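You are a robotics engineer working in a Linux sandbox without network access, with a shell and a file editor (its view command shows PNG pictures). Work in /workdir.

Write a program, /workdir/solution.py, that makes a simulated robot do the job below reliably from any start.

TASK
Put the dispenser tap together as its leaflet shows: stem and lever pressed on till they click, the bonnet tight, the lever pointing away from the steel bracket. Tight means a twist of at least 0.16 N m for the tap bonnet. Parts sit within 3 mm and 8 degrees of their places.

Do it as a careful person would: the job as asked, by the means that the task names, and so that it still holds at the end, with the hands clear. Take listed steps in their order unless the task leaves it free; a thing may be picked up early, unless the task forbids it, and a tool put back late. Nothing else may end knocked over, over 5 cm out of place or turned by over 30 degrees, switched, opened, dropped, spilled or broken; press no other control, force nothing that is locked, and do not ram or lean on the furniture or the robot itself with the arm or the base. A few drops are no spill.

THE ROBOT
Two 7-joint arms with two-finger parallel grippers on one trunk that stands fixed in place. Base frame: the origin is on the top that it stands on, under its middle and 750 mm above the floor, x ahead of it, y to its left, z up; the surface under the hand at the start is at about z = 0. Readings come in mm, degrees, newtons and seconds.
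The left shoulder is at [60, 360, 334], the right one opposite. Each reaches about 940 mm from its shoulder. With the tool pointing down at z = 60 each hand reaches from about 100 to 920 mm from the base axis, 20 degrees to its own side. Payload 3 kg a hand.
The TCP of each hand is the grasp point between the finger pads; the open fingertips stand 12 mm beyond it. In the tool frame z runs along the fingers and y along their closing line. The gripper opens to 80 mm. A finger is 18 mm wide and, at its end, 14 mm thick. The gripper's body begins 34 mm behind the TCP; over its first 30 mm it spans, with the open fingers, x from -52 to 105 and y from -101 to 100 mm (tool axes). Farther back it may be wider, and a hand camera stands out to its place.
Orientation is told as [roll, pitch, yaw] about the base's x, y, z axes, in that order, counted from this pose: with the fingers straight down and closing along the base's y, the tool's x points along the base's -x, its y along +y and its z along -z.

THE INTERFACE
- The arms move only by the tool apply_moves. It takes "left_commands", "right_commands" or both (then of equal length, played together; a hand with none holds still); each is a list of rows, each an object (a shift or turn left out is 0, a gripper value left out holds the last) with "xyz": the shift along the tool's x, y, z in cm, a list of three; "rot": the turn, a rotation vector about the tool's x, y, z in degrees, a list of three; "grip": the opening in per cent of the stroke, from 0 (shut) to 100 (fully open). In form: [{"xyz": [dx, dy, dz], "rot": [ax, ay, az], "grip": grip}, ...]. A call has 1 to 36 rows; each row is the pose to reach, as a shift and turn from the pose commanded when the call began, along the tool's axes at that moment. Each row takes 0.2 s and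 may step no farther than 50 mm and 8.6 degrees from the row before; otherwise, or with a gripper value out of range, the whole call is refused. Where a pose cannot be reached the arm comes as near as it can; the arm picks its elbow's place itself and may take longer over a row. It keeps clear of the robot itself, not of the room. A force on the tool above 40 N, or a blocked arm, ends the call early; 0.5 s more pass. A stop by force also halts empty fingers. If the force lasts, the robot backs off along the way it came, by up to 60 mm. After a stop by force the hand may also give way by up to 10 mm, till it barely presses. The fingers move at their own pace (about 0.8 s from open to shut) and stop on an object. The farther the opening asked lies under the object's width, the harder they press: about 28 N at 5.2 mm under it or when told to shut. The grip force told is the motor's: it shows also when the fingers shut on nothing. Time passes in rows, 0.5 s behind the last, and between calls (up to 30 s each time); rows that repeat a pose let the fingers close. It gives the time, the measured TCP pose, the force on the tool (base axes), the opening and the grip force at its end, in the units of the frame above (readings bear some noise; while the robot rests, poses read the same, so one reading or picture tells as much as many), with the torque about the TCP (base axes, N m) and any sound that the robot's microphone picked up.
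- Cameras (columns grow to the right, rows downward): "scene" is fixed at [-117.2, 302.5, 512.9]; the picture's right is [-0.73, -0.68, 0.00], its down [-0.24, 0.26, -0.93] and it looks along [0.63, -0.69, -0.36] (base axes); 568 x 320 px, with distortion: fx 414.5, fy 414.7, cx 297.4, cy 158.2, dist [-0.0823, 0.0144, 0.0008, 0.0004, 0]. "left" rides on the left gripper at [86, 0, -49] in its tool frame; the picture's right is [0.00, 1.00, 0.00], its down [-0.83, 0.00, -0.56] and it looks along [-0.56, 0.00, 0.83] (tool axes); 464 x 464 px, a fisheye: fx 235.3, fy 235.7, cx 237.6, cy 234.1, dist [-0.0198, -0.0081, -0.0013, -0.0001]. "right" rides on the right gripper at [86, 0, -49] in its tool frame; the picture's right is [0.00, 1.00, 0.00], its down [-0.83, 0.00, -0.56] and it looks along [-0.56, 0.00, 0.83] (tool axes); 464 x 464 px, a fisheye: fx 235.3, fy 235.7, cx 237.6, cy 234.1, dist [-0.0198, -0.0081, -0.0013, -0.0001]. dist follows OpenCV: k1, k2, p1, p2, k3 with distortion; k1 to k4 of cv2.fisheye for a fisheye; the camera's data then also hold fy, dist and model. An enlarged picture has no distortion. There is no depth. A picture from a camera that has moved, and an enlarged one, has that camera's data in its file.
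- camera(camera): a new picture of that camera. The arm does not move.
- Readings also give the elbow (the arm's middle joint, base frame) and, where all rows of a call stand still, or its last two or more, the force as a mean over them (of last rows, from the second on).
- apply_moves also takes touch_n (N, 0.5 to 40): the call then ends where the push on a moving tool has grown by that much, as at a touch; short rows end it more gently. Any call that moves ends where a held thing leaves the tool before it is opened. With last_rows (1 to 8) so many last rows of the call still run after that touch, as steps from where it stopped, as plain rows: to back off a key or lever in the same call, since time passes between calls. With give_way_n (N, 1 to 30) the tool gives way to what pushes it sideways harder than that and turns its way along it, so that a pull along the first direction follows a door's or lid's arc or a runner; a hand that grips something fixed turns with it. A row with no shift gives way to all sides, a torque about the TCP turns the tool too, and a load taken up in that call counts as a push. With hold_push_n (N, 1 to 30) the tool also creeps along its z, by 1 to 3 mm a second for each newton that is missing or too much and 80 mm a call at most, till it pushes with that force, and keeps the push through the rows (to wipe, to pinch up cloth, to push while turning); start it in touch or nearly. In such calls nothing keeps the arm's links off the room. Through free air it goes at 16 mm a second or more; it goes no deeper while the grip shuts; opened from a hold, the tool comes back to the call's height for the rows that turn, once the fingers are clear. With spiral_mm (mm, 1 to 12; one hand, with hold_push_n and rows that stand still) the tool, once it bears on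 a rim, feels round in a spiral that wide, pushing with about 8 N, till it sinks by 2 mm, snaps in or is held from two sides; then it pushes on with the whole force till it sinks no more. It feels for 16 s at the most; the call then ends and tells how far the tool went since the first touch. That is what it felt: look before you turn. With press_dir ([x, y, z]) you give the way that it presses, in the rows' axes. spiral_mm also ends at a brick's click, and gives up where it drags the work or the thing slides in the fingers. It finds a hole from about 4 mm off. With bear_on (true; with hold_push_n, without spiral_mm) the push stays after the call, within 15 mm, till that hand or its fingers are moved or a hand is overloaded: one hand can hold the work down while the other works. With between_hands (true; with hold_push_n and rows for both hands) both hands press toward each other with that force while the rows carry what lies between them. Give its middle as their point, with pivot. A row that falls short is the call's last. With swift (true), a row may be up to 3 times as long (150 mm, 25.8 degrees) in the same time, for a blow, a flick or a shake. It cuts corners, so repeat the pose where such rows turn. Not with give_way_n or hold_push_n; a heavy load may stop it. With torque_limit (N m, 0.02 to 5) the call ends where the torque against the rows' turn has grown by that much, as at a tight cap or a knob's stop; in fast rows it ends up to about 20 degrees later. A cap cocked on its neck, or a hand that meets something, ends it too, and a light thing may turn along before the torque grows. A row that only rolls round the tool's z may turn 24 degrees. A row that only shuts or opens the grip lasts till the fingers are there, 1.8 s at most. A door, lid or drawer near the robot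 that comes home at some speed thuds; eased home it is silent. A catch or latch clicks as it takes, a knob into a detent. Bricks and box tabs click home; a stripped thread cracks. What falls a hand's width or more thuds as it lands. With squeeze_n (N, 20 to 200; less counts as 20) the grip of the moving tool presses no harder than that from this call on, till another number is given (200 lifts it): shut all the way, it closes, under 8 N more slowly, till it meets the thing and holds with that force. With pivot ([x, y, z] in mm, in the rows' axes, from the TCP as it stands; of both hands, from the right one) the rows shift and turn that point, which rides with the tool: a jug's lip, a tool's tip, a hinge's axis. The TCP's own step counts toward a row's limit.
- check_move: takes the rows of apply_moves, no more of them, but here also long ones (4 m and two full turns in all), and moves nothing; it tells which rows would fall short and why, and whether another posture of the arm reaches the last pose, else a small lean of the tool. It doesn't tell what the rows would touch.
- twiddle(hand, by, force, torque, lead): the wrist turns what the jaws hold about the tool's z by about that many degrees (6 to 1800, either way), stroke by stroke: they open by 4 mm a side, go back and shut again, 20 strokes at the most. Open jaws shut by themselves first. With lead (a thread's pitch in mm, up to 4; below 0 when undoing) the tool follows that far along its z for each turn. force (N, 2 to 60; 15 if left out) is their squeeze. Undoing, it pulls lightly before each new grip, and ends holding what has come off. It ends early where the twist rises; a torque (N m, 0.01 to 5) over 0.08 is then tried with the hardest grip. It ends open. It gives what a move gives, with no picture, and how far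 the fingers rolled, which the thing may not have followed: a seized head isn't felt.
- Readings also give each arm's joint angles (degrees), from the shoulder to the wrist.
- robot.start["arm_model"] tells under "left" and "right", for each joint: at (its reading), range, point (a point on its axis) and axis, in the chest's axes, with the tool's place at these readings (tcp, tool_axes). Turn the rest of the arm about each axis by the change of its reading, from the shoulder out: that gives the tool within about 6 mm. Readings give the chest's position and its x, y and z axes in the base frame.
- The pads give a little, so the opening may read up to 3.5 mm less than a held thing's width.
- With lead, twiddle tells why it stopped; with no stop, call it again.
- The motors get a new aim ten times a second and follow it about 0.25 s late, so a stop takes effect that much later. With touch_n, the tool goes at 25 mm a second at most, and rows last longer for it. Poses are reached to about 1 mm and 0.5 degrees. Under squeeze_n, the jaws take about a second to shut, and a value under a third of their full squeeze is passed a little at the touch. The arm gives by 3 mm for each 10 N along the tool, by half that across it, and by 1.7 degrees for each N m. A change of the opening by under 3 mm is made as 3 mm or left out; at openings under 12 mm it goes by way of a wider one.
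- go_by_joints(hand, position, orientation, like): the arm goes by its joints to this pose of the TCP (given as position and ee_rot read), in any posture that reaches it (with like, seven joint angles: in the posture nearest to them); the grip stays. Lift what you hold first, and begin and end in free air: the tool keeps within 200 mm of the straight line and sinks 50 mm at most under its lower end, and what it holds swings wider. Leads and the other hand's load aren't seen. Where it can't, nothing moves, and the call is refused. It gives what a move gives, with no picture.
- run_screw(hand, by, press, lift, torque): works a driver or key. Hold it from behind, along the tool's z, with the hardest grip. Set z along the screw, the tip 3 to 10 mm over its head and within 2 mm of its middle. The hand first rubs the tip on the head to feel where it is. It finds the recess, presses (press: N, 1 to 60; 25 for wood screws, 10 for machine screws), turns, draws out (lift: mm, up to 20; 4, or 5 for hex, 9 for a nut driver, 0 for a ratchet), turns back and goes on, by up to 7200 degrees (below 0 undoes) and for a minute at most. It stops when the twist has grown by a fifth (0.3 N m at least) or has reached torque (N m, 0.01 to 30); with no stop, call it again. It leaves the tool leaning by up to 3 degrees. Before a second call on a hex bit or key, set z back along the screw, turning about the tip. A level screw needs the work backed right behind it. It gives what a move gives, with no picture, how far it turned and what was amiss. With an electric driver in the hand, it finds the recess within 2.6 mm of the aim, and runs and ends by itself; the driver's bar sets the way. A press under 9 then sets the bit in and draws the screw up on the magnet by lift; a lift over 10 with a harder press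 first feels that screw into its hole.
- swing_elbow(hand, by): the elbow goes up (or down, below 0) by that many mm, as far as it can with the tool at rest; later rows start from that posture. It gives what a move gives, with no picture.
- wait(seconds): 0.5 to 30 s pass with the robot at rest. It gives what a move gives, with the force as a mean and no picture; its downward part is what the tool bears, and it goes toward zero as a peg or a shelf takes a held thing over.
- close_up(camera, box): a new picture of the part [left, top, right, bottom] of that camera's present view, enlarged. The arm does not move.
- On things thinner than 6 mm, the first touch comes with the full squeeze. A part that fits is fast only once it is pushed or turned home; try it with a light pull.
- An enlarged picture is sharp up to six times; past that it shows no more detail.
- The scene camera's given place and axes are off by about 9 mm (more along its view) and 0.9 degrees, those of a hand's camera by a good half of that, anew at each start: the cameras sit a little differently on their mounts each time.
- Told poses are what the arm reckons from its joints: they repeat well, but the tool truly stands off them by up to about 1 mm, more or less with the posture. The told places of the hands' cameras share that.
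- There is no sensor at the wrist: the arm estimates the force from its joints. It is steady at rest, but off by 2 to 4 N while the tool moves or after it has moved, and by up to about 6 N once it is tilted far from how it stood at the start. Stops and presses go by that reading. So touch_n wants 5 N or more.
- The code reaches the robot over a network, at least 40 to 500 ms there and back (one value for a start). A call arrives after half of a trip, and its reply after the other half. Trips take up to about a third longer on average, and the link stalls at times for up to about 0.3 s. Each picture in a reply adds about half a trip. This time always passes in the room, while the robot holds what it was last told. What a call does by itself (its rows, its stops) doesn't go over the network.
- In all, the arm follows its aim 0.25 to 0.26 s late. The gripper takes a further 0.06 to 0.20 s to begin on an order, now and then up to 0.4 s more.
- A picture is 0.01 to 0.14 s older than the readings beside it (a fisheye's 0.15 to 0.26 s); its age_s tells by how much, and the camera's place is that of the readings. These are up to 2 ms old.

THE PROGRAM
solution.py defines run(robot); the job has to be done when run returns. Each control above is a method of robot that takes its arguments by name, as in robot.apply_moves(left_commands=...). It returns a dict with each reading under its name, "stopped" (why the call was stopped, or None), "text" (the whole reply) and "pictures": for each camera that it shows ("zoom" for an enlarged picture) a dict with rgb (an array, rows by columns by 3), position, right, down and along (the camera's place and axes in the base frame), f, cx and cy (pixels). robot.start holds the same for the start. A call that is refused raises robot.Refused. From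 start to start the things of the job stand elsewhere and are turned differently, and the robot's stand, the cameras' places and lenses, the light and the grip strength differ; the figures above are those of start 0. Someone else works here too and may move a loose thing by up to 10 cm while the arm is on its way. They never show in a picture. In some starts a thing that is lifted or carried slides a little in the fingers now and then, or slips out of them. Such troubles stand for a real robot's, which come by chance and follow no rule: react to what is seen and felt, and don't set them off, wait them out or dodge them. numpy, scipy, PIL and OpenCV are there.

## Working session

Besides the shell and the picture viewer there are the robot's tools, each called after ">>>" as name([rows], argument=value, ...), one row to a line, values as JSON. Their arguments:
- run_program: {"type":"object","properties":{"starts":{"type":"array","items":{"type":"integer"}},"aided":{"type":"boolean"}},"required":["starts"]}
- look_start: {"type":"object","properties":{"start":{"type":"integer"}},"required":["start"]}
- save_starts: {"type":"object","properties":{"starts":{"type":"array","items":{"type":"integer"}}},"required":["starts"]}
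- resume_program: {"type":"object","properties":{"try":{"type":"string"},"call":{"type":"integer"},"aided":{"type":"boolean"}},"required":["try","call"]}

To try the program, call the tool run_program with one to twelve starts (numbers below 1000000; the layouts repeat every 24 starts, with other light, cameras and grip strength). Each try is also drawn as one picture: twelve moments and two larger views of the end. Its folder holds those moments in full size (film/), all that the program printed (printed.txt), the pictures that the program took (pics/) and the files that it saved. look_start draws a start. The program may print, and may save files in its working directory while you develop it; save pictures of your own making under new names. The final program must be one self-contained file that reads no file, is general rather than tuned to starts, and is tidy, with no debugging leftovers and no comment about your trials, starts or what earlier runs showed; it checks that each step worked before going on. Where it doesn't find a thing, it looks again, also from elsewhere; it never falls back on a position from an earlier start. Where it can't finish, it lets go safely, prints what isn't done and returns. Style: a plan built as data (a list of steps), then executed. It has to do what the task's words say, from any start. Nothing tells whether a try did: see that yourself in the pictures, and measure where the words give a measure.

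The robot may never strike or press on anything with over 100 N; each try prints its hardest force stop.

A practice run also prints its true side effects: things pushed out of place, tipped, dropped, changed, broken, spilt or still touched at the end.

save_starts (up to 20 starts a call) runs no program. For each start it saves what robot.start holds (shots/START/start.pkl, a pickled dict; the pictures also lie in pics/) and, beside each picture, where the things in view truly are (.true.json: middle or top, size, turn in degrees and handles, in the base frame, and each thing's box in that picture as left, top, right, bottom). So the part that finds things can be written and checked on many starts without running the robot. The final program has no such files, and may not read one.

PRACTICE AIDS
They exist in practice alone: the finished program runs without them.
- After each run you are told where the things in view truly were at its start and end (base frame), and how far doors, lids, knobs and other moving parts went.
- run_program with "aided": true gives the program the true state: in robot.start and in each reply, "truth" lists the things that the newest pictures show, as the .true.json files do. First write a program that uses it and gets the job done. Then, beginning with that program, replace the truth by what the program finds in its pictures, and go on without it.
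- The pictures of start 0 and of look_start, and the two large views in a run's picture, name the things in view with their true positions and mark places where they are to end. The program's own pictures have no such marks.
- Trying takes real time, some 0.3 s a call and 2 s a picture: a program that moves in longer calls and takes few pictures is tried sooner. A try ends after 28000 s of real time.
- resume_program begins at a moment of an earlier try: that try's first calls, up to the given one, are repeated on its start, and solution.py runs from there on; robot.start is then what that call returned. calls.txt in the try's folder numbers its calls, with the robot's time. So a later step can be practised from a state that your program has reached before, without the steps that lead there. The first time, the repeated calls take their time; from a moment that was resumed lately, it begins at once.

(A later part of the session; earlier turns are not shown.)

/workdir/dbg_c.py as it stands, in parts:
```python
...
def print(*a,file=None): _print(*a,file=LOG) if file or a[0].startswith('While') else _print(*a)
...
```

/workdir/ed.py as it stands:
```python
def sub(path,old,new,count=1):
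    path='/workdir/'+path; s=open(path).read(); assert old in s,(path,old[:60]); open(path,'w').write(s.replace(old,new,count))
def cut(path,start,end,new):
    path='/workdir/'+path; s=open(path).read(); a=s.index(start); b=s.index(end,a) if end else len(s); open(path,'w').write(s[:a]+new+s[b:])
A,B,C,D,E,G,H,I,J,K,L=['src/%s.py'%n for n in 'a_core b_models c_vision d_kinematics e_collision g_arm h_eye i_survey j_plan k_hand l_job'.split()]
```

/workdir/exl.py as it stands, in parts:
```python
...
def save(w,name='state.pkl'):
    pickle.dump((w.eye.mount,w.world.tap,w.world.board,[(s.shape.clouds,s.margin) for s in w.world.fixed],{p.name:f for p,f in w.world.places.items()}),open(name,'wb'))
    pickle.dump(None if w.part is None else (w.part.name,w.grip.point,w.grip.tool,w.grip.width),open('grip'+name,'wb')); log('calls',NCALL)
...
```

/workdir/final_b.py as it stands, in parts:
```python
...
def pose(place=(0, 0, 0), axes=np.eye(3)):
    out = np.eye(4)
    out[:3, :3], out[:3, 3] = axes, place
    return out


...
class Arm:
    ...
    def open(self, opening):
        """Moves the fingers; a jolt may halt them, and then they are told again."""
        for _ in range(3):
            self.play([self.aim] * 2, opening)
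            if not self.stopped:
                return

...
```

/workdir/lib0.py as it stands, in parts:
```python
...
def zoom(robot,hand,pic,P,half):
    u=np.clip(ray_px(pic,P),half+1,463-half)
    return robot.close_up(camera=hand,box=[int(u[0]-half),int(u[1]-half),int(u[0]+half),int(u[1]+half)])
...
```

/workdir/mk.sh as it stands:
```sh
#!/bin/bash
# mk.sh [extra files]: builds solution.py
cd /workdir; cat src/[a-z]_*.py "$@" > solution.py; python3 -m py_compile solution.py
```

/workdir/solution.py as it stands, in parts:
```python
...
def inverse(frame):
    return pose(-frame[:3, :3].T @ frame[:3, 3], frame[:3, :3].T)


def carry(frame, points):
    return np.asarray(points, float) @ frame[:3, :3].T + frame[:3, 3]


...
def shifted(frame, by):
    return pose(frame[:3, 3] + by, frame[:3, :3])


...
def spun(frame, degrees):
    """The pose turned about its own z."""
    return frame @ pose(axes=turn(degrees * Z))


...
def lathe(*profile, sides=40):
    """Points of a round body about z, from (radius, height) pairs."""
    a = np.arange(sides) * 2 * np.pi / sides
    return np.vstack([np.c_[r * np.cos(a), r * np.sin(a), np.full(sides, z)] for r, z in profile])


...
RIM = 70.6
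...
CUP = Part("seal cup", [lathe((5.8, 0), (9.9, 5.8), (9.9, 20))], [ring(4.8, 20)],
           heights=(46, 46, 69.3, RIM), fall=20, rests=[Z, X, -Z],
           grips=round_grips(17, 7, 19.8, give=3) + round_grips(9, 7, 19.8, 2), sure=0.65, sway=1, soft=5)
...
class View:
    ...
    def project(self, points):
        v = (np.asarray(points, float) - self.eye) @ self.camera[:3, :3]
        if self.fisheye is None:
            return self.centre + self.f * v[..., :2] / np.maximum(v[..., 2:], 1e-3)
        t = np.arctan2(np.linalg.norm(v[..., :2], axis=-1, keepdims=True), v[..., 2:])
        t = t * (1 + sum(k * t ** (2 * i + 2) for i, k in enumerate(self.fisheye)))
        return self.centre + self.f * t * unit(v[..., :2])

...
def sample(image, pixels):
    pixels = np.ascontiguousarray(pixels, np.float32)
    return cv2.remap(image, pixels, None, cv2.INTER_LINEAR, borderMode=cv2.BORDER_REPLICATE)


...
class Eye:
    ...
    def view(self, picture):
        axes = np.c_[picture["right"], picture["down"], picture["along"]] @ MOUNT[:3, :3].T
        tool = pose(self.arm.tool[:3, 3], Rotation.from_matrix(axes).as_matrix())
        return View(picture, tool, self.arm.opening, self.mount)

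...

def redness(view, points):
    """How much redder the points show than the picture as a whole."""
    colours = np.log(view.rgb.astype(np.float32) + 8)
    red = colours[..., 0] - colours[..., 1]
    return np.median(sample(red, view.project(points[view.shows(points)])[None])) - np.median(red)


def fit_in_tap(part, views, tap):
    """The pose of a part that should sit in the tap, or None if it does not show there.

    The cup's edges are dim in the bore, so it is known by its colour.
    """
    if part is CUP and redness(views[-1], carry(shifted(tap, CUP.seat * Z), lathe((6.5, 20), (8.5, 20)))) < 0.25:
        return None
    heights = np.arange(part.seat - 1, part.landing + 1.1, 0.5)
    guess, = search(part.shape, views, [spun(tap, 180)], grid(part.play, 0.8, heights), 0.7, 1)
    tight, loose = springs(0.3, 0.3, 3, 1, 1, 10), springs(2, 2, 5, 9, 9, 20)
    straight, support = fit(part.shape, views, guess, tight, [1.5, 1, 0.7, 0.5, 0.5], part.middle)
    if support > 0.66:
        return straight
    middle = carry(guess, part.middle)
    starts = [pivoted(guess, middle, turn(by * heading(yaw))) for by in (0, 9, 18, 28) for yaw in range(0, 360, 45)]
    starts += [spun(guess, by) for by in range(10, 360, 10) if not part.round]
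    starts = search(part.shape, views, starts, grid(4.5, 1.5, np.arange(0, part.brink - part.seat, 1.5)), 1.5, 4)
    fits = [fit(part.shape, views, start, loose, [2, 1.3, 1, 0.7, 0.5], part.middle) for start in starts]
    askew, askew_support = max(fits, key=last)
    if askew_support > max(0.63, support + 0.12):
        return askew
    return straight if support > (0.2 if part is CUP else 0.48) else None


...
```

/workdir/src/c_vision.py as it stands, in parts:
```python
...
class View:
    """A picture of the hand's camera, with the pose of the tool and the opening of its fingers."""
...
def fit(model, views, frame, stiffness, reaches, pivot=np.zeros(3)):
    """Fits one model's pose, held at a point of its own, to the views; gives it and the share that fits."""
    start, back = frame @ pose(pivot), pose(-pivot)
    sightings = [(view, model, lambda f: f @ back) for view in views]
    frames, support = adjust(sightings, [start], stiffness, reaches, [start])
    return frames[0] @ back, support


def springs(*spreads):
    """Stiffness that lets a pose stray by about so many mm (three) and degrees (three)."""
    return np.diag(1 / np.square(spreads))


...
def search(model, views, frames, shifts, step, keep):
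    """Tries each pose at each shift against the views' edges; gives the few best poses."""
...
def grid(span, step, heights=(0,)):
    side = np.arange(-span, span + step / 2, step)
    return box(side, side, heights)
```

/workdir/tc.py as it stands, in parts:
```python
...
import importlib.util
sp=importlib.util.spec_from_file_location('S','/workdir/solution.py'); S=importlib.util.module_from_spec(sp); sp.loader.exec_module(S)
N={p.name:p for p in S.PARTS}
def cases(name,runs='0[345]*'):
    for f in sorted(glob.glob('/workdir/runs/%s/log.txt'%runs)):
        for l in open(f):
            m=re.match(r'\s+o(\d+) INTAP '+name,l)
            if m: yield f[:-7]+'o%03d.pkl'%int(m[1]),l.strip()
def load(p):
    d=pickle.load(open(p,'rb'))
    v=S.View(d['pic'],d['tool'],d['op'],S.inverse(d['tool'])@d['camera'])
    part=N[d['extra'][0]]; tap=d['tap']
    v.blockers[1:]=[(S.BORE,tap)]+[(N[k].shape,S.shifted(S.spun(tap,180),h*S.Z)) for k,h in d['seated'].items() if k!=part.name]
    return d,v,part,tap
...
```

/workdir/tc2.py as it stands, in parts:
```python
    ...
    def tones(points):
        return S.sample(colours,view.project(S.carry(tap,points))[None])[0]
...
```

```bash
cd /workdir && tail -75 runs/051_start167/calls.txt | awk '{printf "%s:%s ", $1, substr($4,1,2)}'; echo; python3 - <<'E'
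from PIL import Image, ImageDraw
import numpy as np,glob
fs=sorted(glob.glob('/workdir/runs/051_start167/pics/*zoom.png'))[-8:]
m=Image.new('RGB',(4*400,2*400))
for k,f in enumerate(fs):
    im=np.array(Image.open(f).convert('RGB').resize((400,400),Image.LANCZOS)).astype(float)
    im=Image.fromarray((255*np.clip(im/np.percentile(im,99.5),0,1)**0.7).astype('uint8'))
    ImageDraw.Draw(im).text((3,3),f[-12:],fill=(255,255,0)); m.paste(im,(k%4*400,k//4*400))
m.save('/workdir/v/m1.png')
E
for n in stem spring bonnet lever; do echo $n $(cat runs/03[5-9]*/log.txt runs/0[45]*/log.txt | grep -c "INTAP $n"); grep -H "INTAP $n" runs/03[5-9]*/log.txt runs/0[45]*/log.txt | grep -E "None|tilt ([6-9]|[1-9][0-9])\.[0-9] yaw|sup 0\.[0-4]" | cut -c6-150; done
```

```text
450:ap 451:ap 452:ap 453:ap 454:ap 455:ap 456:ap 457:ap 458:ap 459:ap 460:ap 461:ap 462:ap 463:ap 464:ap 465:ap 466:ap 467:go 468:ap 469:cl 470:ap 471:go 472:go 473:go 474:go 475:ap 476:cl 477:ap 478:go 479:go 480:ap 481:cl 482:ap 483:cl 484:ap 485:ap 486:ap 487:ap 488:cl 489:ap 490:go 491:ap 492:cl 493:ap 494:ap 495:cl 496:ap 497:ap 498:ap 499:ap 500:ap 501:ap 502:ap 503:ap 504:ap 505:ap 506:ap 507:ap 508:ap 509:ap 510:ap 511:ap 512:ap 513:ap 514:ap 515:ap 516:ap 517:ap 518:go 519:ap 520:cl 521:go 522:go 523:go 524:go 
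stem 85
spring 86
039_start107/log.txt:  o21 INTAP spring [-1.1 -1.1 68.1] tilt 12.3 yaw -177.2 sup 0.79 TRUE [337.0, -316.0, 74.0] tilt 1
039_start114/log.txt:  o21 INTAP spring [-3.8 -1.4 69.7] tilt 6.8 yaw 179.6 sup 0.81 TRUE [337.0, -215.0, 74.0] tilt 0
bonnet 167
lever 86
```

View /workdir/v/m1.png

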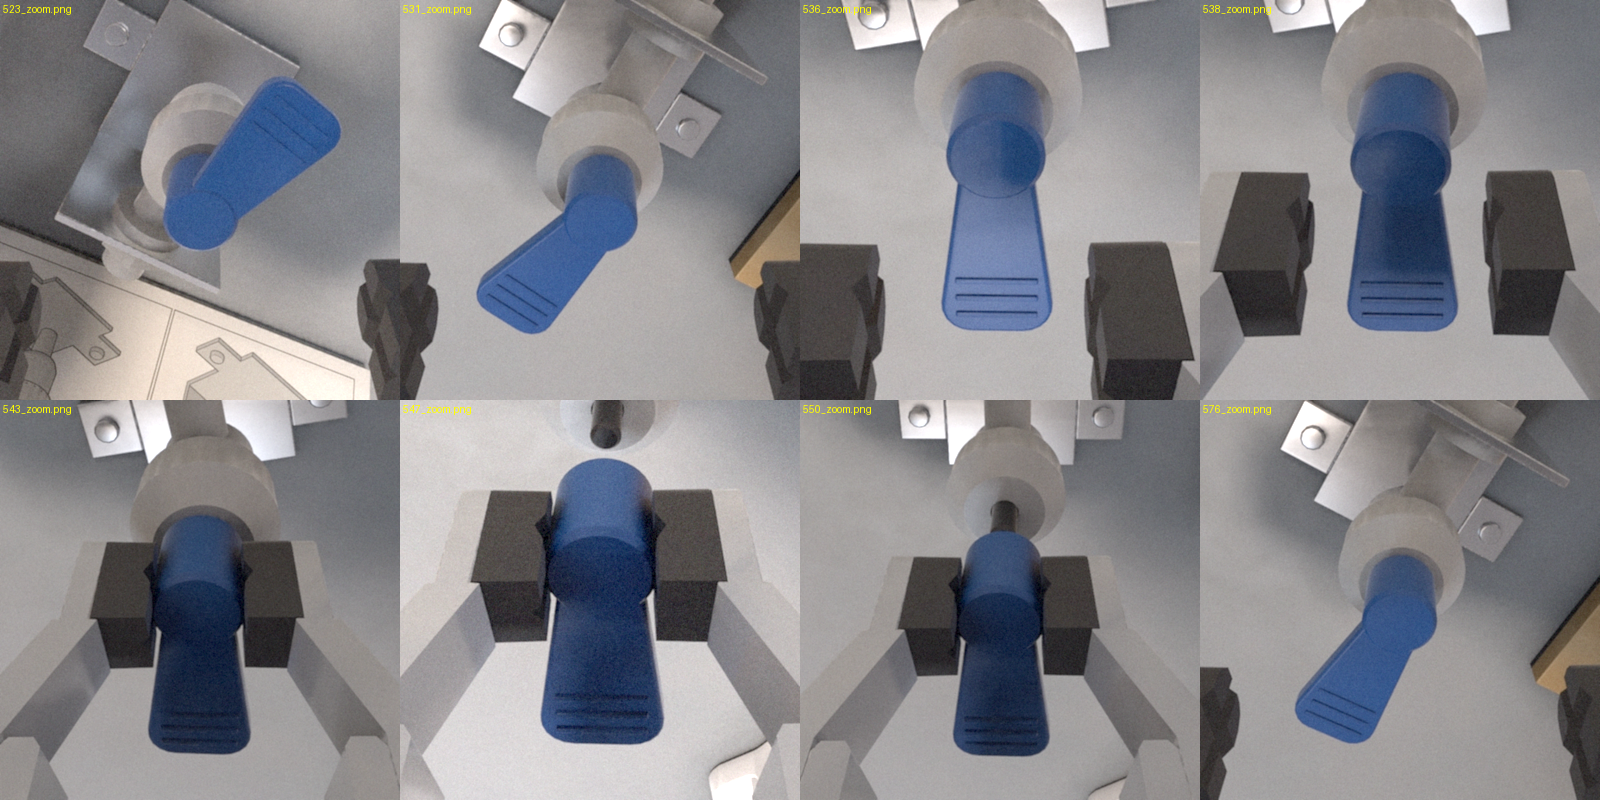

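```bash
cd /workdir && cp -r src src_v6 && grep -n "redness" src/*.py && python3 - <<'E'
from ed import *
cut(I,"def redness(view, points):","    heights = np.arange(part.seat - 1",'''def cup_signs(view, tap):
    """Whether the cup's red shows in the body's mouth, and whether it is home: a dark hole in it and the rim bare."""
    colours = np.log(cv2.GaussianBlur(view.rgb.astype(np.float32), (0, 0), 1.5) + 8)
    eye, top = carry(inverse(tap), view.eye), CUP.seat + CUP.top
    face = lathe((6.5, top), (8.5, top))
    in_mouth = face + (eye - face) * (RIM - top) / (eye[2] - top)
    face, hole, rim = (sample(colours, view.project(carry(tap, points))[None])[0] for points in (
        face[np.linalg.norm(in_mouth[:, :2], axis=1) < 10], lathe((1, top - 1)), lathe((12.5, RIM), (13, RIM))))
    face_red, rim_red = (tones[:, 0] - tones[:, 1] for tones in (face, rim))
    grey, darker = np.percentile(rim_red, 20), np.median(face[:, 0]) - np.median(hole[:, 0])
    red = np.median(face_red) > grey + 0.25
    return red, red and darker > 0.2 and np.percentile(rim_red, 95) < grey + 0.2


def fit_in_tap(part, views, tap):
    """The pose of a part that should sit in the tap, or None if it does not show there.

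    The cup's edges are dim in the bore, so it is known by its colour.
    """
    red, home = cup_signs(views[-1], tap) if part is CUP else (True, False)
    if home or not red:
        return shifted(spun(tap, 180), part.seat * Z) if home else None
''')
sub(I,"return straight if support > (0.2 if part is CUP else 0.48) else None","return straight if support > 0.48 else None")
E
./mk.sh && cat > tc3.py <<'E'
from tc import *
import collections,json
from PIL import Image
C=collections.Counter()
for p,l in cases('seal cup'):
    try: d,v,part,tap=load(p)
    except Exception as e: continue
    C[('start84' in p,)+tuple(map(bool,S.cup_signs(v,tap)))]+=1
print(C)
E
python3 tc3.py; awk 'length>120' solution.py
```

```text
src/i_survey.py:276:def redness(view, points):
src/i_survey.py:288:    if part is CUP and redness(views[-1], carry(shifted(tap, CUP.seat * Z), lathe((6.5, 20), (8.5, 20)))) < 0.25:
Counter({(False, True, True): 94, (True, False, False): 14, (True, True, True): 1})
```

```bash
cd /workdir && grep "INTAP seal" runs/036_start84/log.txt | tail -1 | cut -c1-120; cat > tc4.py <<'E'
from tc import *
import json
from PIL import Image
for i in (87,94,169,184,255,270):
    b='/workdir/runs/051_start168/pics/%03d_zoom'%i
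    pic=json.load(open(b+'.json')); pic['rgb']=np.array(Image.open(b+'.png').convert('RGB'))
    cam=S.pose(pic['position'],S.Rotation.from_matrix(np.c_[pic['right'],pic['down'],pic['along']]).as_matrix())
    v=S.View(pic,cam@S.inverse(S.MOUNT),60,S.MOUNT)
    g,=S.search(S.TAP,[v],[S.pose((338.6,-315,0))],S.grid(12,1,(-4,0,4)),1,1)
    tap,s=S.fit(S.TAP,[v],g,S.springs(3,3,3,.3,.3,1),[2.5,2,1.3,1,.7,.5])
    print(i,tap[:3,3].round(1),'%.2f'%s,S.cup_signs(v,tap))
E
python3 tc4.py
```

```text
  o16 INTAP seal cup None TRUE [489.0, -14.0, 10.0] tilt 180
87 [ 334.6 -312.6    0.4] 0.46 (np.True_, np.True_)
94 [ 340.6 -312.2    1.3] 0.59 (np.True_, np.True_)
169 [ 3.343e+02 -3.152e+02  3.000e-01] 0.67 (np.True_, np.True_)
184 [ 340.6 -315.1    2.7] 0.68 (np.True_, np.False_)
255 [ 335.8 -312.4    3.8] 0.53 (np.True_, np.True_)
270 [ 340.3 -314.2    2.5] 0.67 (np.True_, np.True_)
```

```bash
cd /workdir && python3 - <<'E'
from ed import *
sub(I,"np.percentile(rim_red, 95) < grey + 0.2","np.percentile(rim_red, 85) < grey + 0.2")
E
./mk.sh; sed 's/    red = np.median(face_red) > grey + 0.25/    red = np.median(face_red) > grey + 0.25; print("   red %.2f darker %.2f rim" % (np.median(face_red)-grey, darker), (np.percentile(rim_red,[75,85,95])-grey).round(2))/' solution.py > /tmp/sol_dbg.py; sed 's#/workdir/solution.py#/tmp/sol_dbg.py#' tc.py > /tmp/tc.py; cp tc4.py tc3.py /tmp/; cd /tmp && python3 tc4.py; python3 tc3.py > o3.txt; tail -1 o3.txt; grep red o3.txt | awk '$2>0.25' | sort -k4 -n | head -4;  grep red o3.txt | awk '$2>0.25' | sort -k2 -n | head -3
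```

```text
   red 0.64 darker 1.19 rim [0.02 0.03 0.04]
87 [ 334.6 -312.6    0.4] 0.46 (np.True_, np.True_)
   red 0.63 darker 1.29 rim [0.04 0.06 0.07]
94 [ 340.6 -312.2    1.3] 0.59 (np.True_, np.True_)
   red 0.66 darker 1.18 rim [0.01 0.02 0.03]
169 [ 3.343e+02 -3.152e+02  3.000e-01] 0.67 (np.True_, np.True_)
   red 0.64 darker 0.09 rim [0.02 0.03 0.04]
184 [ 340.6 -315.1    2.7] 0.68 (np.True_, np.False_)
   red 0.66 darker 1.33 rim [0.01 0.01 0.01]
255 [ 335.8 -312.4    3.8] 0.53 (np.True_, np.True_)
   red 0.65 darker 1.13 rim [0.01 0.01 0.03]
270 [ 340.3 -314.2    2.5] 0.67 (np.True_, np.True_)
Counter({(False, True, True): 94, (True, False, False): 14, (True, True, True): 1})
   red 0.65 darker 0.50 rim [0.01 0.01 0.01]
   red 0.64 darker 0.54 rim [0.01 0.02 0.02]
   red 0.66 darker 0.55 rim [0.02 0.02 0.03]
   red 0.64 darker 0.58 rim [0.02 0.02 0.03]
   red 0.53 darker 0.95 rim [0.03 0.03 0.03]
   red 0.56 darker 0.74 rim [0.04 0.05 0.06]
   red 0.56 darker 0.83 rim [0.03 0.04 0.04]
```

```bash
cd /workdir && python3 - <<'E'
from ed import *
cut(I,"def cup_signs(view, tap):","def fit_in_tap",'''def cup_signs(view, tap):
    """Whether the cup's red shows in the body's mouth, and whether it is home: a dark hole in it and the rim bare."""
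    def tones(points):
        return sample(colours, view.project(carry(tap, points))[None])[0]

    colours = np.log(cv2.GaussianBlur(view.rgb.astype(np.float32), (0, 0), 1.5) + 8)
    eye, top = carry(inverse(tap), view.eye), CUP.seat + CUP.top
    face = lathe((6.5, top), (8.5, top))
    in_mouth = face + (eye - face) * (RIM - top) / (eye[2] - top)
    face = tones(face[np.linalg.norm(in_mouth[:, :2], axis=1) < 10])
    hole, rim = tones(lathe((1, top), (2.5, top))), tones(lathe((12.5, RIM), (13, RIM)))
    least_red, most_red = np.percentile(rim[:, 0] - rim[:, 1], (20, 85))
    red = np.median(face[:, 0] - face[:, 1]) > least_red + 0.25
    darker = np.median(face[:, 0]) - np.percentile(hole[:, 0], 20)
    return red, red and darker > 0.25 and most_red < least_red + 0.2


''')
E
./mk.sh; sed 's/^    return red, red and darker/    print("   red %d darker %.2f rim %.2f" % (red, darker, most_red-least_red))\n&/' solution.py > /tmp/sol_dbg.py; cd /tmp && python3 tc4.py; python3 tc3.py > o3.txt; tail -1 o3.txt; grep red o3.txt | awk '$2>0.25' | sort -k4 -n | head -3; cd /workdir; awk 'length>120' solution.py;  grep "INTAP seal" runs/03[7-9]_start84/log.txt | cut -c1-150
```

```text
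   red 1 darker 1.27 rim 0.03
87 [ 334.6 -312.6    0.4] 0.46 (np.True_, np.True_)
   red 1 darker 1.32 rim 0.06
94 [ 340.6 -312.2    1.3] 0.59 (np.True_, np.True_)
   red 1 darker 1.33 rim 0.02
169 [ 3.343e+02 -3.152e+02  3.000e-01] 0.67 (np.True_, np.True_)
   red 1 darker 1.09 rim 0.03
184 [ 340.6 -315.1    2.7] 0.68 (np.True_, np.True_)
   red 1 darker 1.34 rim 0.01
255 [ 335.8 -312.4    3.8] 0.53 (np.True_, np.True_)
   red 1 darker 1.20 rim 0.01
270 [ 340.3 -314.2    2.5] 0.67 (np.True_, np.True_)
Counter({(False, True, True): 94, (True, False, False): 14, (True, True, True): 1})
   red 1 darker 0.57 rim 0.01
   red 1 darker 0.57 rim 0.02
   red 1 darker 0.59 rim 0.03
  o5 INTAP seal cup [ 0.  -0.3 45.5] tilt 0.5 yaw 179.7 sup 0.74 TRUE [338.0, -215.0, 56.0] tilt 0
```

```bash
cd /workdir && ./mk.sh && cp solution.py final_c.py && md5sum solution.py && tail -5 solution.py
```

```text
d8a409fe4b246ab21b7481b464dc5cbc  solution.py
    worker = Worker(robot)
    left = list(itertools.dropwhile(lambda step: carry_out(worker, *step), PLAN))
    if not carry_out(worker, *LAST_STEP):
        left.append(LAST_STEP)
    print("Not done: " + "; ".join(step[0] for step in left) if left else "The tap is assembled.")
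```

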